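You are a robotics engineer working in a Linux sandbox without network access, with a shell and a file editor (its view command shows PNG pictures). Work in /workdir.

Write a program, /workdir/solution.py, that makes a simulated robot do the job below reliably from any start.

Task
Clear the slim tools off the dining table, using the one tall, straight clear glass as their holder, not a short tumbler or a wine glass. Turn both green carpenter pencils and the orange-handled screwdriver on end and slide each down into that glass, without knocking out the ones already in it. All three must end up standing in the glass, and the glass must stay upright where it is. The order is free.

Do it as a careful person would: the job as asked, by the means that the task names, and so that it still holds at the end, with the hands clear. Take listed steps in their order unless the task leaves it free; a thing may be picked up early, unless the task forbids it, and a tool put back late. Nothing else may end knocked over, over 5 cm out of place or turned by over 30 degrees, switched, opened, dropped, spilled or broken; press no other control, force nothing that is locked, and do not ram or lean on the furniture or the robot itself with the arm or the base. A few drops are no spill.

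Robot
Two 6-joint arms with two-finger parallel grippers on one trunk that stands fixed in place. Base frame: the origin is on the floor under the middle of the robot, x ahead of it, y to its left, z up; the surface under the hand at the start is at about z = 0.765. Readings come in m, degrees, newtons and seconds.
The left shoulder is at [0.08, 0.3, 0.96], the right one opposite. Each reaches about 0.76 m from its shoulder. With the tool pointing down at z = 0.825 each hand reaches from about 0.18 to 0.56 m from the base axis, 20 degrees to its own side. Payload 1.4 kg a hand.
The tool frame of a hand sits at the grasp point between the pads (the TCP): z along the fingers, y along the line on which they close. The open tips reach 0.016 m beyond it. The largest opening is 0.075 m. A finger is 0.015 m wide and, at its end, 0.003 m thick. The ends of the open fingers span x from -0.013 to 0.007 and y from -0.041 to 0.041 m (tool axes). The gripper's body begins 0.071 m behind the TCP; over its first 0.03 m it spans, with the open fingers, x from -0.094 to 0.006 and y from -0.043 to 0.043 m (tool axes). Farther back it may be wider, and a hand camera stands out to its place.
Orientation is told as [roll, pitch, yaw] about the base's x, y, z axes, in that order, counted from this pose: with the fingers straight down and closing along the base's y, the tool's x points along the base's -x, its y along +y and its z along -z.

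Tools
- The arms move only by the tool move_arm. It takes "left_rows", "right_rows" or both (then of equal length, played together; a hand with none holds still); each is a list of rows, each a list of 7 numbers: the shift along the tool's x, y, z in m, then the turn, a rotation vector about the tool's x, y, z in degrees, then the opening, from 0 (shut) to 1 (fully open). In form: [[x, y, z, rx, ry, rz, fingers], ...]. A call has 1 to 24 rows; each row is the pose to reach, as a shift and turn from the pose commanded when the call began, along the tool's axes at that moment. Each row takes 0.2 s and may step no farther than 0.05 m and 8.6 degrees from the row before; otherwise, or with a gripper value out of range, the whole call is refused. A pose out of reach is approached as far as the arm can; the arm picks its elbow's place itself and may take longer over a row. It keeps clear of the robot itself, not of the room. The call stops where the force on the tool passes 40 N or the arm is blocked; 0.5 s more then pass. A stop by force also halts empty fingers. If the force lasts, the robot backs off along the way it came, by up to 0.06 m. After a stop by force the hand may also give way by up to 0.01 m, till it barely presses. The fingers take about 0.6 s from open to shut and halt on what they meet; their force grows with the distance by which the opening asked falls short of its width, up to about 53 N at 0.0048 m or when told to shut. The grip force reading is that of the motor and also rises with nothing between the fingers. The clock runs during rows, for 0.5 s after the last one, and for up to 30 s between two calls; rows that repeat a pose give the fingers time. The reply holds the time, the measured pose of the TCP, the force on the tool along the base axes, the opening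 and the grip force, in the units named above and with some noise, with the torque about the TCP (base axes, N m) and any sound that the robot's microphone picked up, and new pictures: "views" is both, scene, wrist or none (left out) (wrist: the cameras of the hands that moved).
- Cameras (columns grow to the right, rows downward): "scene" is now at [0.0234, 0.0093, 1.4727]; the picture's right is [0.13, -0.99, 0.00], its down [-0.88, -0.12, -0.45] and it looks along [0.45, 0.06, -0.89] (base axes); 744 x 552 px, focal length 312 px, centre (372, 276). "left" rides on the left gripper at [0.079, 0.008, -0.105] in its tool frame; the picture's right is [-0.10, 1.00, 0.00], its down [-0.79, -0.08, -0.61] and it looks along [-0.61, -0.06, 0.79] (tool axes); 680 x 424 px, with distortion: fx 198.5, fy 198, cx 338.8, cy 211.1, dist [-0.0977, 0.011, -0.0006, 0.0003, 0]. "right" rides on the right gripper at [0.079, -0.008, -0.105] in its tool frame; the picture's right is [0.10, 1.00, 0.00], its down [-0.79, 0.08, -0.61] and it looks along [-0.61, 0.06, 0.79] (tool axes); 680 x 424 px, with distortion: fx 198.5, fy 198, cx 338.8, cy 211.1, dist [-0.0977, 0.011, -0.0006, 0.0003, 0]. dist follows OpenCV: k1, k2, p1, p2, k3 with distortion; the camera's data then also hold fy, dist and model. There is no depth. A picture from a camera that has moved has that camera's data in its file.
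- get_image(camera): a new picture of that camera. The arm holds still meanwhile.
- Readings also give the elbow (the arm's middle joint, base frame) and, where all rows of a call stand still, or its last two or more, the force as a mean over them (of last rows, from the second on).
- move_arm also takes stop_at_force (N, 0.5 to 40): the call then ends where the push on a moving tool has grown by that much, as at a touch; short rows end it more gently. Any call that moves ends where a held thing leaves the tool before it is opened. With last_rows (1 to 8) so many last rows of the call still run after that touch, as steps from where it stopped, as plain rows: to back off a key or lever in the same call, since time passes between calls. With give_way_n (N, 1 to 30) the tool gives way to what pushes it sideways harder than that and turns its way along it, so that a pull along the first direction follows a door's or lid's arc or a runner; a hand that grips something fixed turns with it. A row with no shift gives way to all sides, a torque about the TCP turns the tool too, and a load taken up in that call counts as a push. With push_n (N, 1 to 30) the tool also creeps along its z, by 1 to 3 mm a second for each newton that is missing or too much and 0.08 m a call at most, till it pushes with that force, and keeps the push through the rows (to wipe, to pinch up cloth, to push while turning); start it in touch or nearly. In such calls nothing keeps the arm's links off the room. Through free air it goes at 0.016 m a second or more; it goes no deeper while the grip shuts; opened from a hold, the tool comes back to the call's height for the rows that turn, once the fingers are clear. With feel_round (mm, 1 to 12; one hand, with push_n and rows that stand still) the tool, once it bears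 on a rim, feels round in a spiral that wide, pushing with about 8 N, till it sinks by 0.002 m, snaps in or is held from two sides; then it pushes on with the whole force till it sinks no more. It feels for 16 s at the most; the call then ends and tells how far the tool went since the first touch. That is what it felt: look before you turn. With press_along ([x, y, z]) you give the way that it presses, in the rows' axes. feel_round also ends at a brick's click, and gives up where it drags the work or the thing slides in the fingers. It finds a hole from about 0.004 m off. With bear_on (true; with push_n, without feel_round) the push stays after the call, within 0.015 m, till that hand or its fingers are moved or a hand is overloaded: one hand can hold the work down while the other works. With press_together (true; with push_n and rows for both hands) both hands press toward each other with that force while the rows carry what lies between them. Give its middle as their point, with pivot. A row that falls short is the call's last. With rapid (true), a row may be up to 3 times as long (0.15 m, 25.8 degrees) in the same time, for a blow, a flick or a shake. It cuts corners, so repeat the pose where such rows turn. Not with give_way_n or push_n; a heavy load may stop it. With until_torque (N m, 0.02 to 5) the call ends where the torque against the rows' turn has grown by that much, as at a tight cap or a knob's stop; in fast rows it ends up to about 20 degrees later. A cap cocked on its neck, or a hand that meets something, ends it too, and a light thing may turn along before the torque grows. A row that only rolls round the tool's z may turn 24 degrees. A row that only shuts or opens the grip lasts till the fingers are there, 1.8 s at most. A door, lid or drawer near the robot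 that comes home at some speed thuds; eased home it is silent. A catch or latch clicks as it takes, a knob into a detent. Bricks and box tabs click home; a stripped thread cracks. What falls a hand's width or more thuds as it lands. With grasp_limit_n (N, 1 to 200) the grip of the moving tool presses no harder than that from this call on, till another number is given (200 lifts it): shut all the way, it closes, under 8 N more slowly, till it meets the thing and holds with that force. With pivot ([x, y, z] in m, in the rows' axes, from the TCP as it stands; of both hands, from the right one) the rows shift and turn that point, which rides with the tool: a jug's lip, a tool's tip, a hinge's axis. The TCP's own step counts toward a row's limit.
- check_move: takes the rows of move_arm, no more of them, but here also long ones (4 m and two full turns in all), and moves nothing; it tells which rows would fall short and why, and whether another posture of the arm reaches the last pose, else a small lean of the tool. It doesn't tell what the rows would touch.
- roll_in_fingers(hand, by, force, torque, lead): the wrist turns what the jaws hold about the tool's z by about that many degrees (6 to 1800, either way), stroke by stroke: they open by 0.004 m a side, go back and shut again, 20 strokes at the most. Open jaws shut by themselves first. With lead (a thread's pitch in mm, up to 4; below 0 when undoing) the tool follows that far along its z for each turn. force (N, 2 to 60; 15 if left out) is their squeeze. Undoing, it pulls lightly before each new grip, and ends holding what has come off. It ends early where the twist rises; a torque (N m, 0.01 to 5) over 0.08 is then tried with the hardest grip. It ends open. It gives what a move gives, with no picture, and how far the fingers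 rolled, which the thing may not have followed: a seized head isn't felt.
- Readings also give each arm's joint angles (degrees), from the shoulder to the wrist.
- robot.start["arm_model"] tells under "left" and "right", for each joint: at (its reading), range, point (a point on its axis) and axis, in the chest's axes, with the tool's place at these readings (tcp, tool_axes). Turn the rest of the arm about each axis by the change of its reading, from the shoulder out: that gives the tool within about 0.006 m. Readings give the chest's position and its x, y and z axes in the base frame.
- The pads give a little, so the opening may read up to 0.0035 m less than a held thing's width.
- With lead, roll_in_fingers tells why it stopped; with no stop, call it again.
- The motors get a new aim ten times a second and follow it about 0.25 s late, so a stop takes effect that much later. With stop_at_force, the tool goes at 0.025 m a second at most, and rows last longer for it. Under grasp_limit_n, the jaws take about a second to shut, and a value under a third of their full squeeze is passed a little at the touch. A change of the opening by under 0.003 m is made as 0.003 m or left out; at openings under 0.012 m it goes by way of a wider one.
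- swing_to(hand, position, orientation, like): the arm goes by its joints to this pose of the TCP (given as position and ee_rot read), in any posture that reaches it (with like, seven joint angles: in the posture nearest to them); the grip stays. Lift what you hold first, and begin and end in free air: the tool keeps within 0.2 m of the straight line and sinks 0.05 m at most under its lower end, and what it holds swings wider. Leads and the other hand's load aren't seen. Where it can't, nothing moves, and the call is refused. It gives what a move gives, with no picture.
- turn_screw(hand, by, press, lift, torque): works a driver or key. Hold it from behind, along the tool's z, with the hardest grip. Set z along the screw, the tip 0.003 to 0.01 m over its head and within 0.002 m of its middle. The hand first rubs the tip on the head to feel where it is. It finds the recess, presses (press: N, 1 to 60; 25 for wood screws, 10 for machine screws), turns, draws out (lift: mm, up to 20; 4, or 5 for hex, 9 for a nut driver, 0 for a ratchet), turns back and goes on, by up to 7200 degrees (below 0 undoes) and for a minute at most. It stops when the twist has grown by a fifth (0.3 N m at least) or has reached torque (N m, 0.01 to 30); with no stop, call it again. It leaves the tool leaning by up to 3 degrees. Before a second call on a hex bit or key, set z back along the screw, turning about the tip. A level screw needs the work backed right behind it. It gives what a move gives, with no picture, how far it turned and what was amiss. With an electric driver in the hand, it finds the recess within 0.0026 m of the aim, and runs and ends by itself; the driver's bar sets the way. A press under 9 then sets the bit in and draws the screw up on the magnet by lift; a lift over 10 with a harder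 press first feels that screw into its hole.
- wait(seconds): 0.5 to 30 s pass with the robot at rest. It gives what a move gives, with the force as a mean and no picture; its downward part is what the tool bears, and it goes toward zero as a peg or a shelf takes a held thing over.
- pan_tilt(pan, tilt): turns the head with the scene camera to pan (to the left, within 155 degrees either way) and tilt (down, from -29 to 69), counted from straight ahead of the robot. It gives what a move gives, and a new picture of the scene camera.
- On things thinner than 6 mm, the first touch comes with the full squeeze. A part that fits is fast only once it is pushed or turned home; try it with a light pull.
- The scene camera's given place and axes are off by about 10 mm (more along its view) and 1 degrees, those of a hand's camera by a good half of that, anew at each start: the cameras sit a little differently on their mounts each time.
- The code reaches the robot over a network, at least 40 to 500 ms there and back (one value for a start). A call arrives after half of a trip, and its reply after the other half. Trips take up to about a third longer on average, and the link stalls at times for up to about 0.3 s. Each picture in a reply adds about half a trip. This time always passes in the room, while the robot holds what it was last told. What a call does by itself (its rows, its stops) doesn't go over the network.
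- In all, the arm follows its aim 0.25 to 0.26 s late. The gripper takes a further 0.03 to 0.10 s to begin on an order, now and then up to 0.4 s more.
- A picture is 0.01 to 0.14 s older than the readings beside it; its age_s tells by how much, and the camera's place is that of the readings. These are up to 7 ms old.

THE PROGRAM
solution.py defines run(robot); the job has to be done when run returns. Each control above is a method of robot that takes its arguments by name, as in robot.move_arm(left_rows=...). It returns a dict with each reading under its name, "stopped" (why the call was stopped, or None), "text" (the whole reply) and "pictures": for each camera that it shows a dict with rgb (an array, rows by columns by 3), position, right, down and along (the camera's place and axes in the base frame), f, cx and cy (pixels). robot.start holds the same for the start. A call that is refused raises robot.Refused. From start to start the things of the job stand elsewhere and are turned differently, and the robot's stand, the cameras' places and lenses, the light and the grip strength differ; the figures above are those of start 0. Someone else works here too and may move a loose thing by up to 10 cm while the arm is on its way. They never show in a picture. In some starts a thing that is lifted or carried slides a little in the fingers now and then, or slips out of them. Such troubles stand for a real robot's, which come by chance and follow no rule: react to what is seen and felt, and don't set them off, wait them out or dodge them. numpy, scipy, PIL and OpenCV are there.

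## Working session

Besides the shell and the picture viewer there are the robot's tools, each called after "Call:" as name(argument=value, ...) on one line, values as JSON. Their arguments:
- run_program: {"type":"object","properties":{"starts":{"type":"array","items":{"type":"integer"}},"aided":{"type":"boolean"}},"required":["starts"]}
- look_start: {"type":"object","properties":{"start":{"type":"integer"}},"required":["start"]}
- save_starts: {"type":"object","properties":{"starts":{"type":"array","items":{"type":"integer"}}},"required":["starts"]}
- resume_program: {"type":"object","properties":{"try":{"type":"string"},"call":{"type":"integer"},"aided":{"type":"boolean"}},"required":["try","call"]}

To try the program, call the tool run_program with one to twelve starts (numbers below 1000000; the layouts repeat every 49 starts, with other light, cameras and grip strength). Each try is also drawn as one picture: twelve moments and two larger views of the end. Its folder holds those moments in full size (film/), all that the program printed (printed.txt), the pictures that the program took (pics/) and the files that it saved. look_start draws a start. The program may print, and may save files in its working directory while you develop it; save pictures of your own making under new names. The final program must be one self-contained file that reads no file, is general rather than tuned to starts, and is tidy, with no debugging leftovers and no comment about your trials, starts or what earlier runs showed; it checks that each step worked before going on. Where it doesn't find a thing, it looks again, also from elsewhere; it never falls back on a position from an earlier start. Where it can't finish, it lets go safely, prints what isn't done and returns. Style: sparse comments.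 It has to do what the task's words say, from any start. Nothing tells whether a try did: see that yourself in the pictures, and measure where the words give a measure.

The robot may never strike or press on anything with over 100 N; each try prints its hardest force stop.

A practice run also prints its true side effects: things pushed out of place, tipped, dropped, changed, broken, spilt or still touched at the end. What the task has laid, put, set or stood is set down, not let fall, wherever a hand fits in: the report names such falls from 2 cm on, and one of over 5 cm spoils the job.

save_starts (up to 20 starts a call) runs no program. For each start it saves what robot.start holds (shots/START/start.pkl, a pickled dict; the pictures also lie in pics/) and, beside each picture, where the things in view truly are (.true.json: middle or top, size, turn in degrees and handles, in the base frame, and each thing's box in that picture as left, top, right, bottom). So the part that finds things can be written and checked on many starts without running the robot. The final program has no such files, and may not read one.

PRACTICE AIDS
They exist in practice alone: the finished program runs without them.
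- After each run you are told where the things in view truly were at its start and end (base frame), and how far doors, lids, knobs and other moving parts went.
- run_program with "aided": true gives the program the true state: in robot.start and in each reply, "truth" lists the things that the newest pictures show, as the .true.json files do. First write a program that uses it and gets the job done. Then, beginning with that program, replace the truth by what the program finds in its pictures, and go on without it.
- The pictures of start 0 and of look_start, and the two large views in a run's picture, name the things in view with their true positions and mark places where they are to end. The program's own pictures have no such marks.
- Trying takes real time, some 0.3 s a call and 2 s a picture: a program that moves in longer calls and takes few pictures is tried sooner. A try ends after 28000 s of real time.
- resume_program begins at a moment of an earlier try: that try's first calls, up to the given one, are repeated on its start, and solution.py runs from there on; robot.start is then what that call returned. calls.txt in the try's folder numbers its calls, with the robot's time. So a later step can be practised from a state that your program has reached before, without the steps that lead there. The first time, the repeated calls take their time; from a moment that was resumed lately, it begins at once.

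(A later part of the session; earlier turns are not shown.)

```bash
cd /workdir && wc -l src/*.py && cat src/p0_head.py src/p1_kin.py src/p2_vis.py
```

```text
   60 src/p0_head.py
  100 src/p1_kin.py
  236 src/p2_vis.py
  112 src/p3_est.py
  149 src/p4_room.py
   56 src/p5_arm.py
  193 src/p6_plan.py
  499 src/p7_job.py
 1405 total
"""Stands both carpenter pencils and the screwdriver in the tall glass."""
from collections import namedtuple
from itertools import product

import cv2
import numpy as np
from scipy import ndimage
from scipy.spatial.transform import Rotation

UP = np.array([0.0, 0.0, 1.0])
TABLE = 0.765
RIM, RIM_RADIUS, GLASS_RADIUS, GLASS_FLOOR = TABLE + 0.15, 0.031, 0.032, TABLE + 0.012

# Lengths run from the butt. The marks are the ends of the green paint, or the orange caps.
Shape = namedtuple("Shape", "count length marks height width")
SHAPES = {
    "pencil": Shape(2, 0.142, (0.0, 0.121), 0.0035, 0.013),
    "screwdriver": Shape(1, 0.204, (0.008, 0.092), 0.0155, 0.033),
}


class Trouble(Exception):
    """A step did not work out."""


def unit(v):
    v = np.asarray(v, float)
    return v / np.maximum(np.linalg.norm(v, axis=-1, keepdims=True), 1e-12)


def dot(a, b):
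    return np.sum(a * b, -1)


def apply(matrix, v):
    return np.einsum("...ij,...j->...i", matrix, v)


def vector(*parts):
    return np.stack(np.broadcast_arrays(*parts), -1).astype(float)


def level(heading):
    return vector(np.cos(heading), np.sin(heading), 0.0)


def turn(axis, angle):
    i, j = (axis + 1) % 3, (axis + 2) % 3
    matrix = np.zeros(np.shape(angle) + (3, 3))
    matrix[..., axis, axis] = 1
    matrix[..., i, i] = matrix[..., j, j] = np.cos(angle)
    matrix[..., j, i], matrix[..., i, j] = np.sin(angle), -np.sin(angle)
    return matrix


def to_segment(points, a, b):
    share = np.clip(dot(points - a, b - a) / dot(b - a, b - a), 0, 1)
    return np.linalg.norm(points - a - share[..., None] * (b - a), axis=-1)


# Arm model

SIDE = {"left": 1.0, "right": -1.0}
UPPER, FORE, WRIST, HAND, CRANK = 0.264, (0.245, 0.0, 0.06), 0.074, 0.1663, 0.044
LINKS = ((1, (0, 0, UPPER)), (1, FORE), (1, (WRIST, 0, 0)), (2, (0, 0, 0)), (0, (HAND, 0, -CRANK)))
MASSES = ((1.4, (0, 0, 0.132)), (1.0, (0.122, 0, 0.03)), (0.45, (0.037, 0, 0)), (0.35, (0.03, 0, 0)),
          (0.7, (0.076, 0, -0.014)))
TOOL_AXES = np.array([[0.0, 0, 1], [0, 1, 0], [-1, 0, 0]])
LOWEST, HIGHEST = np.radians([[-148, -88, -88, -88, -88, -118], [148, 118, 85, 88, 88, 118]])
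FRICTION = np.radians([0.2, 0.55, 0.42, 0.27, 0.32, 0.33])
PARKED = np.radians([0, -40, 0, 25, 0, 0])
WIDEST = 0.075
CAMERA, GAZE = np.array([0.079, 0.0, -0.105]), np.array([-0.5, 0.0, 0.866])
PLATE_LOW, PLATE_HIGH = np.array([-0.07, -0.42, 0.83]), np.array([0.165, 0.42, 0.87])

# Balls (x, y, z, radius) that cover the links, keyed by their frame in chain().
LINK_BALLS = {
    0: [(0, 0, z, 0.05) for z in (0.13, 0.2, 0.264)],
    1: [(x, 0, 0.06, 0.045) for x in (0.0, 0.06, 0.12, 0.18, 0.245)],
    2: [(WRIST, 0, z, 0.035) for z in (0.0, 0.035, 0.07)],
    5: [(-0.044, 0, -0.16, 0.035), (-0.044, 0, -0.12, 0.035), (0.088, 0, -0.119, 0.027), (0.03, 0, -0.12, 0.015)]
       + [(x, y, -0.082, 0.018) for x in (-0.078, -0.044, -0.01) for y in (-0.027, 0.027)],
}
FINGER_BALLS = np.array([(0, 0.001, 0.01, 0.006), (-0.008, 0.002, -0.004, 0.012), (-0.016, 0.005, -0.028, 0.02),
                         (-0.05, 0.008, -0.05, 0.018), (-0.014, 0.01, -0.056, 0.02), (-0.08, 0.008, -0.062, 0.014)])
LINK_COUNT = sum(map(len, LINK_BALLS.values()))


def joints(hand, reply):
    a, side = reply[hand + "_joint angles"], SIDE[hand]
    return np.radians([-side * a[0], a[1], a[3] - 90, a[4], side * (a[5] - 90), -side * a[6]])


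def mount(hand):
    return np.array([0.06, 0.3 * SIDE[hand], 0.96])


def chain(hand, q):
    """Place and axes of each link from the upper arm out; the last is the tool's."""
    axes = turn(2, q[..., 0])
    place = mount(hand) + 0.02 * axes[..., 0]
    frames = []
    for i, (axis, link) in enumerate(LINKS, 1):
        axes = axes @ turn(axis, q[..., i])
        frames.append((place, axes))
        place = place + axes @ link
    return frames + [(place, axes @ TOOL_AXES)]


def forward(hand, q):
    return chain(hand, q)[-1]


def inverse(hand, place, axes):
    """Joint angles for a tool pose, and their slack to the nearest limit (below 0: out of reach)."""
    wrist = place - CRANK * axes[..., 0] - HAND * axes[..., 2] - mount(hand)
    swing = np.arctan2(wrist[..., 1], wrist[..., 0])
    rest = turn(2, -swing) @ axes @ TOOL_AXES.T
    pitch = np.arctan2(-rest[..., 2, 0], rest[..., 0, 0])
    x = np.hypot(wrist[..., 0], wrist[..., 1]) - 0.02 - WRIST * np.cos(pitch)
    z = wrist[..., 2] + WRIST * np.sin(pitch)
    fore = np.linalg.norm(FORE)
    cosine = np.clip((x * x + z * z - UPPER ** 2 - fore ** 2) / (2 * UPPER * fore), -1, 1)
    bend = np.arccos(cosine)
    shoulder = np.arctan2(x, z) - np.arctan2(fore * np.sin(bend), UPPER + fore * cosine)
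    elbow = bend - np.arctan2(FORE[0], FORE[2])
    q = vector(swing, shoulder, elbow, (pitch - shoulder - elbow + np.pi) % (2 * np.pi) - np.pi,
               np.arcsin(np.clip(rest[..., 1, 0], -1, 1)), np.arctan2(-rest[..., 1, 2], rest[..., 1, 1]))
    return q, np.minimum(np.minimum(q - LOWEST, HIGHEST - q).min(-1), (bend - 0.15) / 2)


def gravity(hand, q):
    """Torque of the arm's weight on each joint."""
    frames = chain(hand, q)
    torque = np.zeros(np.shape(q))
    for k, (mass, centre) in enumerate(MASSES):
        point = frames[k][0] + frames[k][1] @ centre
        for j in range(k + 1):
            place, axes = frames[j]
            torque[..., j + 1] += dot(np.cross(point - place, -9.81 * mass * UP), axes[..., LINKS[j][0]])
    return torque


def balls(hand, q, width, load=()):
    """Centres and radii of balls over the links, then the fingers, then the load."""
    frames = chain(hand, q)
    fingers = FINGER_BALLS + (0, width / 2, 0, 0)
    groups = list(LINK_BALLS.items()) + [(5, fingers), (5, fingers * (1, -1, 1, 1)), (5, load)]
    groups = [(frames[k], np.reshape(group, (-1, 4))) for k, group in groups]
    centres = [place[..., None, :] + group[:, :3] @ np.swapaxes(axes, -1, -2) for (place, axes), group in groups]
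    return np.concatenate(centres, -2), np.concatenate([group[:, 3] for _, group in groups])


def hand_axes(ahead, above, tilt):
    """Tool axes with the camera's side toward ahead and the fingers tilted toward it from straight down."""
    cos, sin = np.cos(tilt)[..., None], np.sin(tilt)[..., None]
    x, z = cos * ahead + sin * above, sin * ahead - cos * above
    return np.stack([x, np.cross(z, x), z], -1)


# Pictures

# marks: the butt's end first; clear: which marks are in plain view; sure: evidence for that order.
Sighting = namedtuple("Sighting", "kind marks clear sure")


class View:
    """A picture with its camera. eye and axes begin as told and are corrected later."""

    def __init__(self, reply, camera, arms):
        picture = reply["pictures"][camera]
        self.camera = camera
        self.q = {hand: arm.q for hand, arm in arms.items()}
        self.width = {hand: arm.width for hand, arm in arms.items()}
        u, _, vt = np.linalg.svd(vector(picture["right"], picture["down"], picture["along"]))
        self.told = self.eye, self.axes = np.array(picture["position"], float), u @ vt
        self.focal = np.array([picture["f"], picture.get("fy", picture["f"])], float)
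        self.centre = np.array([picture["cx"], picture["cy"]], float)
        self.lens = np.array(picture.get("dist", np.zeros(5)), float)
        rgb = np.asarray(picture["rgb"])[..., :3].astype(np.float32)
        self.size = np.array(rgb.shape[1::-1])
        top, low = rgb.max(2), rgb.min(2)
        plain = (top - low < 0.35 * top) & (top > np.percentile(top, 80)) & (top < 250)
        rgb /= np.median(rgb[plain], axis=0) if plain.sum() > 500 else 160
        self.grey = rgb.mean(2)
        red, green, blue = cv2.split(cv2.GaussianBlur(rgb, (0, 0), 0.6))
        top, low = np.maximum.reduce([red, green, blue]), np.minimum.reduce([red, green, blue])
        self.green = (green - np.maximum(red, blue)) / (green + 0.2)
        self.orange = (red - np.maximum(green, blue)) / (red + 0.2)
        self.bare = ((low > 0.25) & (top - low < 0.25 * top)).astype(np.float32)
        self.white = ((low > 0.43) & (top - low < 0.14 * top)).astype(np.float32)

    def distort(self, n):
        k1, k2, p1, p2, k3 = self.lens
        x, y = n[..., 0], n[..., 1]
        r2 = x * x + y * y
        gain = 1 + r2 * (k1 + r2 * (k2 + r2 * k3))
        return vector(x * gain + 2 * p1 * x * y + p2 * (r2 + 2 * x * x),
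                      y * gain + p1 * (r2 + 2 * y * y) + 2 * p2 * x * y)

    def project(self, points):
        local = (points - self.eye) @ self.axes
        n = np.clip(local[..., :2] / np.maximum(local[..., 2:], 1e-6), -4, 4)
        return self.distort(n) * self.focal + self.centre

    def rays(self, pixels):
        """Directions in the camera's own axes."""
        n = bent = (pixels - self.centre) / self.focal
        for _ in range(14 if self.lens.any() else 0):
            n = n + bent - self.distort(n)
        return unit(vector(n[..., 0], n[..., 1], 1.0))

    def shows(self, points, margin=3):
        pixels = self.project(points)
        return np.all((pixels > margin) & (pixels < self.size - 1 - margin), -1)

    def sample(self, image, points):
        pixels = self.project(points)
        return ndimage.map_coordinates(image, [pixels[..., 1], pixels[..., 0]], order=1, mode="nearest")


class Plane:
    """A plane in space on which a picture is measured."""

    def __init__(self, view, origin, normal):
        self.view, self.origin, self.normal = view, origin, normal

    def points(self, pixels):
        rays = self.view.rays(pixels) @ self.view.axes.T
        reach = (self.origin - self.view.eye) @ self.normal / (rays @ self.normal + 1e-9)
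        return self.view.eye + rays * np.where(reach > 0, reach, 1e3)[..., None]

    def across(self, way):
        return np.cross(self.normal, way)

    def patches(self, image, faint, strong):
        """Points of each patch of one colour, out to half its strength."""
        count, labels, stats, _ = cv2.connectedComponentsWithStats((image > faint).astype(np.uint8))
        for label in np.nonzero(stats[1:count, 4] >= 8)[0] + 1:
            x, y, w, h = stats[label, :4]
            rows, columns = np.nonzero(labels[y:y + h, x:x + w] == label)
            values = image[rows + y, columns + x]
            peak = np.percentile(values, 85)
            points = self.points(vector(columns + x, rows + y)[values > 0.52 * peak])
            if peak > strong and np.linalg.norm(points - self.view.eye, axis=1).max() < 1.4:
                yield points

    def strips(self, points):
        """Splits a patch into straight strips; gives the middle, way and points of each."""
        for _ in range(3):
            if len(points) < 12:
                return
            way = main_axis(points)
            own = np.ones(len(points), bool)
            if np.ptp(points @ self.across(way)) > 0.026:
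                angles = np.radians(np.arange(0, 180, 2))[:, None]
                offsets = (np.cos(angles) * way + np.sin(angles) * self.across(way)) @ points.T
                offsets -= offsets.min(1, keepdims=True)
                counts = [np.convolve(np.bincount((row / 0.002).astype(int)), np.ones(8)) for row in offsets]
                best = np.argmax([c.max() for c in counts])
                own = np.abs(offsets[best] - (counts[best].argmax() - 3) * 0.002) < 0.0095
            if own.sum() >= 12:
                yield points[own].mean(0), main_axis(points[own]), points[own]
            points = points[~own]


def main_axis(points):
    return np.linalg.svd(points - points.mean(0), full_matrices=False)[2][0]


def spread(values):
    return np.diff(np.percentile(values, [3, 97]))[0]


def find_pencils(plane):
    view = plane.view
    for patch in plane.patches(view.green, 0.07, 0.11):
        for middle, way, points in plane.strips(patch):
            along, side = (points - middle) @ way, plane.across(way)
            if not (0.03 < np.ptp(along) < 0.19 and spread(points @ side) < 0.024):
                continue
            steps = np.arange(along.min() - 0.008, along.max() + 0.008, 0.0005)
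            lanes = np.linspace(-0.003, 0.003, 5)[:, None] * side
            profile = view.sample(view.green, middle + steps[:, None, None] * way + lanes).mean(1)
            painted = steps[profile > 0.5 * np.percentile(profile, 70)]
            if len(painted) < 40:
                continue
            marks = middle + painted[[0, -1], None] * way
            beyond = marks[:, None] + np.array([-1, 1])[:, None, None] * np.linspace(0.004, 0.012, 5)[:, None] * way
            wood = view.sample(view.orange, beyond).mean(1)
            clear = view.shows(beyond[:, 0]) & (view.sample(view.grey, beyond[:, :3]).mean(1) > 0.25)
            order = slice(None, None, 1 if wood[1] > wood[0] else -1)
            yield Sighting("pencil", marks[order], clear[order], min(abs(wood[1] - wood[0]) / 0.05, 2) * clear.all())


def shaft_ridge(plane, lines):
    """How much darker than both its sides each line of points is."""
    view = plane.view
    side = 0.007 * plane.across(unit(lines[..., -1:, :] - lines[..., :1, :]))
    left, core, right = (view.sample(view.grey, lines + k * side) for k in (-1, 0, 1))
    beside = np.minimum(left, right)
    return np.mean(np.clip((beside - core) / (beside + 0.2), -0.1, 0.3) * view.shows(lines), -1)


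def find_shaft(plane, cap, way):
    """Strength and far end of the best thin line that leaves a cap about along way."""
    angles = np.radians(np.arange(-12, 12.1, 0.5))[:, None, None, None]
    ways = np.cos(angles) * way + np.sin(angles) * plane.across(way)
    roots = cap + np.linspace(-0.004, 0.004, 9)[:, None, None] * plane.across(way)
    lines = (roots + ways * np.linspace(0.03, 0.1, 24)[:, None]).reshape(-1, 24, 3)
    ridge = shaft_ridge(plane, lines)
    return ridge.max(), lines[ridge.argmax(), -1]


def find_screwdrivers(plane):
    view = plane.view
    caps = [p for p in plane.patches(view.orange, 0.2, 0.24) if 0.012 < np.linalg.norm(np.ptp(p, axis=0)) < 0.085]
    for pair in ((p, q) for i, p in enumerate(caps) for q in caps[:i]):
        marks = np.array([cap.mean(0) for cap in pair])
        way = unit(marks[1] - marks[0])
        handle = marks[0] + (marks[1] - marks[0]) * np.linspace(0.3, 0.7, 7)[:, None]
        if not 0.055 < np.linalg.norm(marks[1] - marks[0]) < 0.12 or np.median(view.sample(view.grey, handle)) > 0.42:
            continue
        shafts = find_shaft(plane, marks[0], -way)[0], find_shaft(plane, marks[1], way)[0]
        girths = [spread(cap @ plane.across(way)) for cap in pair]
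        lead = (shafts[1] - shafts[0]) / 0.08 + (girths[0] - girths[1]) / 0.008
        clear = np.array([view.shows(cap, 1).all() for cap in pair])
        order = slice(None, None, 1 if lead > 0 else -1)
        yield Sighting("screwdriver", marks[order], clear[order], min(abs(lead), 2) * clear.all())


FINDERS = {"pencil": find_pencils, "screwdriver": find_screwdrivers}


def find_lying(view, kind):
    """Sightings that have bare table on both sides."""
    shape = SHAPES[kind]
    plane = Plane(view, (TABLE + shape.height) * UP, UP)
    for sighting in FINDERS[kind](plane):
        a, b = sighting.marks
        line = a + (b - a) * np.linspace(0, 1, 12)[:, None]
        side = plane.across(unit(b - a)) * (shape.width / 2 + 0.015)
        if view.sample(view.bare, np.array([line + side, line - side])).mean() > 0.45:
            yield sighting


def is_whole(sighting):
    first, last = SHAPES[sighting.kind].marks
    ratio = np.linalg.norm(sighting.marks[1] - sighting.marks[0]) / (last - first)
    return sighting.clear.all() and 0.85 < ratio < 1.2


def find_rims(view, low, high, least=0.3):
    """Dark rings of the rim's size at the rim's height, as (score, middle), the best first."""
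    step, gap, spokes = 0.00125, 0.0035, 20
    pad = int((RIM_RADIUS + gap) / step) + 3
    xs, ys = (np.arange(low[i] - pad * step, high[i] + pad * step, step) for i in (0, 1))
    pixels = view.project(vector(xs[:, None], ys[None], RIM)).astype(np.float32)
    flat = cv2.GaussianBlur(cv2.remap(np.log(view.grey + 0.1), pixels, None, cv2.INTER_CUBIC), (0, 0), 0.7)

    def shifted(image, by):
        matrix = np.float32([[1, 0, by[1] / step], [0, 1, by[0] / step]])
        return cv2.warpAffine(image, matrix, image.shape[::-1], flags=cv2.INTER_LINEAR | cv2.WARP_INVERSE_MAP)

    score = np.zeros_like(flat)
    for way in level(np.arange(spokes) * np.pi / spokes):
        ridge = np.clip((np.minimum(shifted(flat, gap * way), shifted(flat, -gap * way)) - flat) / 0.07, -0.5, 1)
        score += (shifted(ridge, RIM_RADIUS * way) + shifted(ridge, -RIM_RADIUS * way)) / (2 * spokes)
    score, xs, ys = score[pad:-pad, pad:-pad], xs[pad:-pad], ys[pad:-pad]
    peaks = (score >= cv2.dilate(score, np.ones((25, 25), np.uint8))) & (score > least)
    return sorted(((score[i, j], vector(xs[i], ys[j], RIM)) for i, j in np.argwhere(peaks)), key=lambda r: -r[0])


def find_fingertip(view, expected):
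    """Pixel of the end of a dark finger against the table, or None."""
    left, top = np.round(expected).astype(int) - 36
    patch = cv2.GaussianBlur(view.grey[top:top + 96, left:left + 72], (0, 0), 0.6)
    patch = cv2.resize(patch, None, fx=4, fy=4, interpolation=cv2.INTER_LINEAR)
    dark, light = np.percentile(patch[-80:], 15), np.median(patch[:200])
    for _ in range(2):
        shade = patch < (dark + light) / 2
        if not shade[-1].any():
            return None
        labels = cv2.connectedComponents(shade.astype(np.uint8))[1]
        finger = labels == np.bincount(labels[-1][shade[-1]]).argmax()
        rows, columns = np.nonzero(finger)
        row = rows.min()
        column = columns[rows <= row + 8].mean()
        if not 24 <= row <= 300:
            return None
        light = np.median(patch[row - 24:row - 8, max(int(column) - 16, 0):int(column) + 16])
    if light > 1.5 * dark + 0.05 and 8 < finger[row + 24].sum() < 56:
        return np.array([left + (column - 1.5) / 4, top + (row - 1.5) / 4])
    return None
```

```bash
cd /workdir && cat src/p3_est.py src/p4_room.py src/p5_arm.py
```

```text
# Estimation

class Belief:
    """Kalman filter over the errors of the joints and cameras and the places of things."""

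    def __init__(self, start):
        self.mean, self.cover, self.slots = np.zeros(0), np.zeros((0, 0)), {}
        self.reset("scene camera", np.zeros(6), [0.01, 0.01, 0.018] + [0.02] * 3)
        for hand in SIDE:
            self.reset(hand + " camera", np.zeros(6), [0.006] * 3 + [0.01] * 3)
            self.reset(hand + " offset", np.zeros(6), np.radians([1.5, 2.5, 2.5, 3, 2.5, 3.5]))
            self.reset(hand + " sag", np.radians([0, 0.1, 0.1, 0.5, 0.8, 0.5]),
                       np.radians([0, 0.15, 0.2, 0.5, 0.7, 1]))
            q = joints(hand, start)
            self.update(lambda s: (self.tool_pose(hand, q, s)[0] - forward(hand, q)[0]) / 0.004)

    def __getitem__(self, name):
        return self.mean[self.slots[name]]

    def reset(self, name, value, sigma):
        if name not in self.slots:
            self.slots[name] = slice(len(self.mean), len(self.mean) + len(value))
            self.mean, self.cover = np.pad(self.mean, (0, len(value))), np.pad(self.cover, (0, len(value)))
        slot = self.slots[name]
        self.mean[slot] = value
        self.cover[slot, :] = self.cover[:, slot] = 0
        self.loosen(name, sigma)

    def loosen(self, name, sigma):
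        slot = self.slots[name]
        self.cover[slot, slot] += np.eye(slot.stop - slot.start) * np.square(sigma)

    def update(self, misfit, gate=np.inf):
        """Takes in a measurement unless it surprises by more than gate; returns the surprise.

        misfit maps a batch of states to errors in standard deviations.
        """
        mean, nudges = self.mean, np.vstack([np.zeros(len(self.mean)), 1e-6 * np.eye(len(self.mean))])
        for _ in range(3):
            errors = misfit({name: (mean + nudges)[:, slot] for name, slot in self.slots.items()})
            slope = (errors[1:] - errors[0]).T / 1e-6
            news = errors[0] + slope @ (self.mean - mean)
            weight = np.linalg.inv(slope @ self.cover @ slope.T + np.eye(len(news)))
            gain = self.cover @ slope.T @ weight
            mean = self.mean - gain @ news
        surprise = news @ weight @ news
        if surprise < gate:
            cover = self.cover - gain @ slope @ self.cover
            self.mean, self.cover = mean, (cover + cover.T) / 2
        return surprise

    def joint_error(self, hand, q, state=None):
        state = state or self
        return state[hand + " offset"] + state[hand + " sag"] * gravity(hand, q)

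    def true_joints(self, hand, q, state=None):
        return q + self.joint_error(hand, q, state)

    def tool_pose(self, hand, q, state=None):
        return forward(hand, self.true_joints(hand, q, state))

    def solve(self, hand, place, axes):
        """Joint readings at which the tool truly has this pose, and their slack."""
        q, slack = inverse(hand, place, axes)
        q = q - self.joint_error(hand, q - self.joint_error(hand, q))
        return q, np.minimum(slack, np.minimum(q - LOWEST, HIGHEST - q).min(-1))

    def camera_pose(self, view, state=None):
        error = (state or self)[view.camera + " camera"]
        eye, axes = view.told
        eye, axes = eye + apply(axes, error[..., :3]), axes @ Rotation.from_rotvec(error[..., 3:]).as_matrix()
        if view.camera in SIDE:
            told_place, told_axes = forward(view.camera, view.q[view.camera])
            place, tool_axes = self.tool_pose(view.camera, view.q[view.camera], state)
            swing = tool_axes @ told_axes.T
            eye, axes = place + apply(swing, eye - told_place), swing @ axes
        return eye, axes

    def correct(self, view):
        view.eye, view.axes = self.camera_pose(view)
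        return view

    def point_misfit(self, view, pixel, model, noise):
        """Measurement: the point model(state) shows at this pixel."""
        ray = view.rays(pixel)
        first = unit(np.cross(ray, (0, 1, 0)))
        sideways = np.array([first, np.cross(ray, first)]).T * view.focal[0] / noise

        def misfit(state):
            eye, axes = self.camera_pose(view, state)
            return apply(np.swapaxes(axes, -1, -2), unit(model(state) - eye)) @ sideways
        return misfit

    def rod_misfit(self, view, pixels, clear, model, noise):
        """Measurement: the pixels lie on the line through the points model(state), the clear ones at them."""
        rays = view.rays(pixels)

        def misfit(state):
            eye, axes = self.camera_pose(view, state)
            ends = [point - eye for point in model(state)]
            normal = unit(np.cross(*ends))
            errors = []
            for ray, end, is_clear in zip(rays, ends, clear):
                seen = axes @ ray
                sigmas = [np.hypot(0.6 / view.focal[0], n / np.linalg.norm(end[0])) for n in noise]
                errors.append(dot(normal, seen) / sigmas[0])
                if is_clear:
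                    errors.append(dot(np.cross(normal, unit(end)), seen) / sigmas[1])
            return vector(*errors)
        return misfit


# Obstacles and paths

def hidden(view, points, margin=0.01):
    """Which points the robot itself covers in this picture."""
    reach = np.linalg.norm(points - view.eye, axis=-1)
    rays = (points - view.eye) / reach[..., None]
    covered = np.zeros(reach.shape, bool)
    for hand in SIDE:
        if hand != view.camera:
            centres, radii = balls(hand, view.q[hand], view.width[hand])
            for centre, radius in zip([*centres, mount(hand)], [*radii, 0.06]):
                along = rays @ (centre - view.eye)
                miss = dot(centre - view.eye, centre - view.eye) - along ** 2
                covered |= (miss < (radius + margin) ** 2) & (along > 0) & (along < reach)
    share = (PLATE_HIGH[2] - view.eye[2]) / np.minimum(rays[..., 2], -1e-6)
    over = view.eye[:2] + share[..., None] * rays[..., :2]
    on_plate = np.all((over > PLATE_LOW[:2] - margin) & (over < PLATE_HIGH[:2] + margin), -1)
    return covered | on_plate & (share > 0) & (share < reach)


def behind_glass(view, points, glass, top=RIM):
    """Which points show within the outline of the glass."""
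    axis = glass + np.linspace(TABLE, top, 12)[:, None] * UP - view.eye
    rays = unit(points - view.eye)[..., None, :]
    return np.linalg.norm(np.cross(rays, axis), axis=-1).min(-1) < GLASS_RADIUS + 0.008


def crowding(gap, wanted, least):
    """Cost of having less room than wanted; endless under least."""
    return np.where(gap < least, np.inf, np.square(np.clip((wanted - gap) / (wanted - least), 0, None)))


class Room:
    """The table's outline and what stands on it, as upright prisms and lying rods."""

    CELL, CORNER = 0.005, np.array([-0.4, -1.1])

    def __init__(self, belief):
        self.belief = belief
        xs, ys = (self.CORNER[i] + self.CELL * np.arange(n) for i, n in enumerate((320, 440)))
        self.cells = vector(xs[:, None], ys[None], TABLE)
        plate = np.all((self.cells > PLATE_LOW - UP) & (self.cells < PLATE_HIGH), -1)
        self.fixed = [(self.distances(plate), PLATE_HIGH[2]), (self.distances(self.disc((-0.02, 0), 0.06)), 1.6),
                      (self.distances(self.disc(mount("left"), 0.045) | self.disc(mount("right"), 0.045)), 0.99)]
        self.prisms, self.inland, self.free = [], None, None
        self.glass, self.glass_top, self.rods = None, RIM, {}

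    def disc(self, centre, radius):
        return np.linalg.norm(self.cells[..., :2] - np.asarray(centre)[:2], axis=-1) < radius

    def distances(self, mask):
        return ndimage.distance_transform_edt(~mask) * self.CELL if mask.any() else np.ones(mask.shape)

    def lookup(self, field, points):
        index = (points[..., :2] - self.CORNER) / self.CELL
        return ndimage.map_coordinates(field, index.reshape(-1, 2).T, order=1, mode="nearest").reshape(index.shape[:-1])

    def morph(self, mask, operation, size):
        kernel = cv2.getStructuringElement(cv2.MORPH_ELLIPSE, (int(size / self.CELL) | 1,) * 2)
        return cv2.morphologyEx(mask.astype(np.uint8), operation, kernel) > 0

    def larger(self, mask, area):
        labels = ndimage.label(mask, np.ones((3, 3)))[0]
        return mask & (np.bincount(labels.ravel())[labels] * self.CELL ** 2 > area)

    def hulls(self, mask):
        outlines = cv2.findContours(mask.astype(np.uint8), cv2.RETR_EXTERNAL, cv2.CHAIN_APPROX_SIMPLE)[0]
        filled = np.zeros(mask.shape, np.uint8)
        for outline in outlines:
            cv2.fillConvexPoly(filled, cv2.convexHull(outline), 1)
        return filled > 0

    def scan(self, views):
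        """Finds the table as the hull of the largest bright plain area, and what covers it."""
        seen, white, floor = np.zeros((3,) + self.cells.shape[:2])
        for view in views:
            shown = view.shows(self.cells) & ~hidden(view, self.cells, 0.02)
            seen += shown
            white += shown * view.sample(view.white, self.cells)
            floor += shown & (view.sample(view.orange, self.cells) > 0.1)
        self.seen, self.covered = seen > 0, white + floor < 0.5 * seen
        labels, count = ndimage.label(self.morph(white > 0.5 * seen, cv2.MORPH_OPEN, 0.04))
        if not count:
            raise Trouble("the table is not in sight")
        table = self.hulls(labels == np.bincount(labels[labels > 0]).argmax())
        self.inland = self.distances(~table) - self.distances(table)

    def furnish(self, view, tools, rims):
        """Broad dark areas count as bottles, other marks as plates; tools and the glass are left out."""
        covered = self.covered.copy()
        spots = self.cells[covered]
        own = np.zeros(len(spots), bool) if self.glass is None else behind_glass(view, spots, self.glass, self.glass_top)
        for a, b in tools:
            own |= to_segment(spots, a, b) < 0.045
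        covered[covered] = ~own
        solid = self.morph(self.morph(covered, cv2.MORPH_CLOSE, 0.02), cv2.MORPH_OPEN, 0.025)
        seeds = self.morph(solid, cv2.MORPH_OPEN, 0.065) & (self.inland > 0.035)
        tall = self.morph(ndimage.binary_dilation(seeds, iterations=60, mask=solid), cv2.MORPH_CLOSE, 0.12)
        tall, low = self.hulls(self.larger(tall, 0.012)), self.larger(covered & (self.inland > 0.035), 0.0005)
        tall |= (self.distances(tall) < 0.06) & ~self.seen
        glasses = np.any([self.disc(rim, 0.04) for rim in rims] + [np.zeros_like(low)], 0)
        self.prisms = [(self.distances(tall), TABLE + 0.32), (self.distances(glasses), TABLE + 0.18),
                       (self.distances(low), TABLE + 0.04)]
        self.free = np.minimum(self.inland, self.distances(tall | low | glasses | ~self.seen))

    def from_things(self, points, skip=()):
        z = points[..., 2]
        gaps = [np.hypot(self.lookup(field, points), np.maximum(z - top, 0)) for field, top in self.fixed + self.prisms]
        if self.glass is not None and "glass" not in skip:
            outside = np.linalg.norm(points[..., :2] - self.glass[:2], axis=-1) - GLASS_RADIUS
            gaps.append(np.hypot(np.maximum(outside, 0), np.maximum(z - self.glass_top, 0)))
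        gaps += [to_segment(points, a, b) - radius for name, (a, b, radius) in self.rods.items() if name not in skip]
        return np.min(gaps, 0)

    def gaps(self, hand, q, width, load=(), skip=()):
        """Room around each ball of the arm: to the things and the parked other arm, and to the table."""
        centres, radii = balls(hand, self.belief.true_joints(hand, q), width, load)
        other = chain("left" if hand == "right" else "right", PARKED)
        parked = [to_segment(centres, other[i][0], other[j][0]) - 0.09 for i, j in ((0, 1), (1, 2), (2, 5))]
        return np.min([self.from_things(centres, skip), *parked], 0) - radii, centres[..., 2] - TABLE - radii

    def route(self, hand, start, goal, width, load=()):
        """A smooth joint path that keeps its distance, found by bending a Bezier curve at random."""
        t = np.linspace(0, 1, 40)[:, None]
        basis = np.array([1, 4, 6, 4, 1]) * t ** np.arange(5) * (1 - t) ** np.arange(4, -1, -1)
        random = np.random.default_rng(0)
        best = np.linspace(start, goal, 5)
        for scale in (0.7, 0.7, 0.5, 0.5, 0.35, 0.25, 0.2, 0.15, 0.1, 0.1):
            knots = np.tile(best, (50, 1, 1))
            knots[1:, 1:4] += scale * random.random((49, 1, 1)) * (random.normal(size=(49, 3, 6)) * 0.6
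                                                                    + random.normal(size=(49, 1, 6)))
            knots[1:8, 1:4, 1] = best[1:4, 1] - scale * np.linspace(0.2, 1.5, 7)[:, None]
            knots[:, 1:4] = np.clip(knots[:, 1:4], LOWEST + 0.06, HIGHEST - 0.06)
            paths = basis @ knots
            things, table = self.gaps(hand, paths, width, load)
            gap = np.minimum(things.min(-1), table.min(-1) + 0.01)
            places = forward(hand, paths)[0]
            steps = np.linalg.norm(np.diff(paths, axis=1), axis=-1) + 3 * np.linalg.norm(np.diff(places, axis=1), axis=-1)
            toll = 1 + 12 * np.square(np.clip(1 - gap / 0.07, 0, None)) + 200 * np.clip(1 - gap / 0.02, 0, None)
            if len(load):
                toll += 30 * np.clip(0.08 - self.lookup(self.inland, places), 0, 0.1) + 3 * (places[..., 2] - TABLE)
            choice = np.argmin(dot(steps, toll[:, 1:] + toll[:, :-1]))
            best, path, gap = knots[choice], paths[choice], gap[choice]
        trace("   route", hand, "gap", gap.min(), "ends", gap[0], gap[-1])
        if gap.min() < min(0.01, gap[0] - 0.004, gap[-1] - 0.004):
            raise Trouble(f"no free path for the {hand} arm")
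        return path


# Motion

class Arm:
    """Plays joint paths as rows and makes up for the friction and droop of the joints."""

    def __init__(self, robot, hand):
        self.robot, self.hand = robot, hand
        self.read(robot.start)
        self.aim, self.way, self.droop = self.q.copy(), np.zeros(6), np.zeros(6)
        self.opening = WIDEST

    def read(self, reply):
        self.q, self.width = joints(self.hand, reply), reply[self.hand + "_width"]

    def play(self, aims):
        place, axes = forward(self.hand, self.aim)
        places, turns = forward(self.hand, aims)
        rows = np.c_[(places - place) @ axes, Rotation.from_matrix(axes.T @ turns).as_rotvec(degrees=True),
                     np.full(len(aims), self.opening / WIDEST)]
        reply = self.robot.move_arm(**{self.hand + "_rows": rows.tolist()})
        trace_reply(self, reply, aims[-1])
        self.read(reply)
        self.aim = aims[-1]
        astray = np.linalg.norm(forward(self.hand, self.q)[0] - places[-1]) > 0.04
        if reply["stopped"] or astray:
            self.aim, self.way, self.droop = self.q.copy(), np.zeros(6), np.zeros(6)
            raise Trouble(f"the {self.hand} arm was stopped: {reply['stopped'] or 'it fell short'}")

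    def grip(self, opening):
        self.opening = float(np.clip(opening, 0, WIDEST))
        self.play(np.tile(self.aim, (3, 1)))

    def follow(self, path, pace=1.0, in_air=True):
        """Goes through these joint readings."""
        path = np.vstack([self.q, path])
        path = np.vstack([np.linspace(a, b, 2 + int(np.abs(b - a).max() / 0.02))[1:] for a, b in zip(path, path[1:])])
        aims, way = [self.aim], self.way
        for q, step in zip(path, np.diff(np.vstack([self.q, path]), axis=0)):
            way = np.clip(way + step / 0.002, -1, 1)
            aims.append(np.clip(q + FRICTION * way + self.droop, LOWEST + 0.005, HIGHEST - 0.005))
        aims = np.array(aims)
        places, axes = forward(self.hand, aims)
        turns = Rotation.from_matrix(np.swapaxes(axes[:-1], 1, 2) @ axes[1:]).magnitude()
        efforts = np.maximum.reduce([np.linalg.norm(np.diff(places, axis=0), axis=1) / 0.03, turns / 0.09,
                                     np.abs(np.diff(aims, axis=0)).max(1) / 0.1]) / pace
        efforts = np.r_[0, np.cumsum(efforts + 1e-9)]
        calls = int(efforts[-1] / 22) + 1
        share = np.linspace(0, 1, int(efforts[-1] / calls) + 2)[1:]
        share = np.r_[share - np.sin(2 * np.pi * share) / (4 * np.pi), 1]
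        for call in range(calls):
            self.play(vector(*(np.interp((call + share) * efforts[-1] / calls, efforts, a) for a in aims.T)))
        self.way = way
        if in_air:
            self.droop = np.clip(self.aim - self.q - FRICTION * way, -0.05, 0.05)
```

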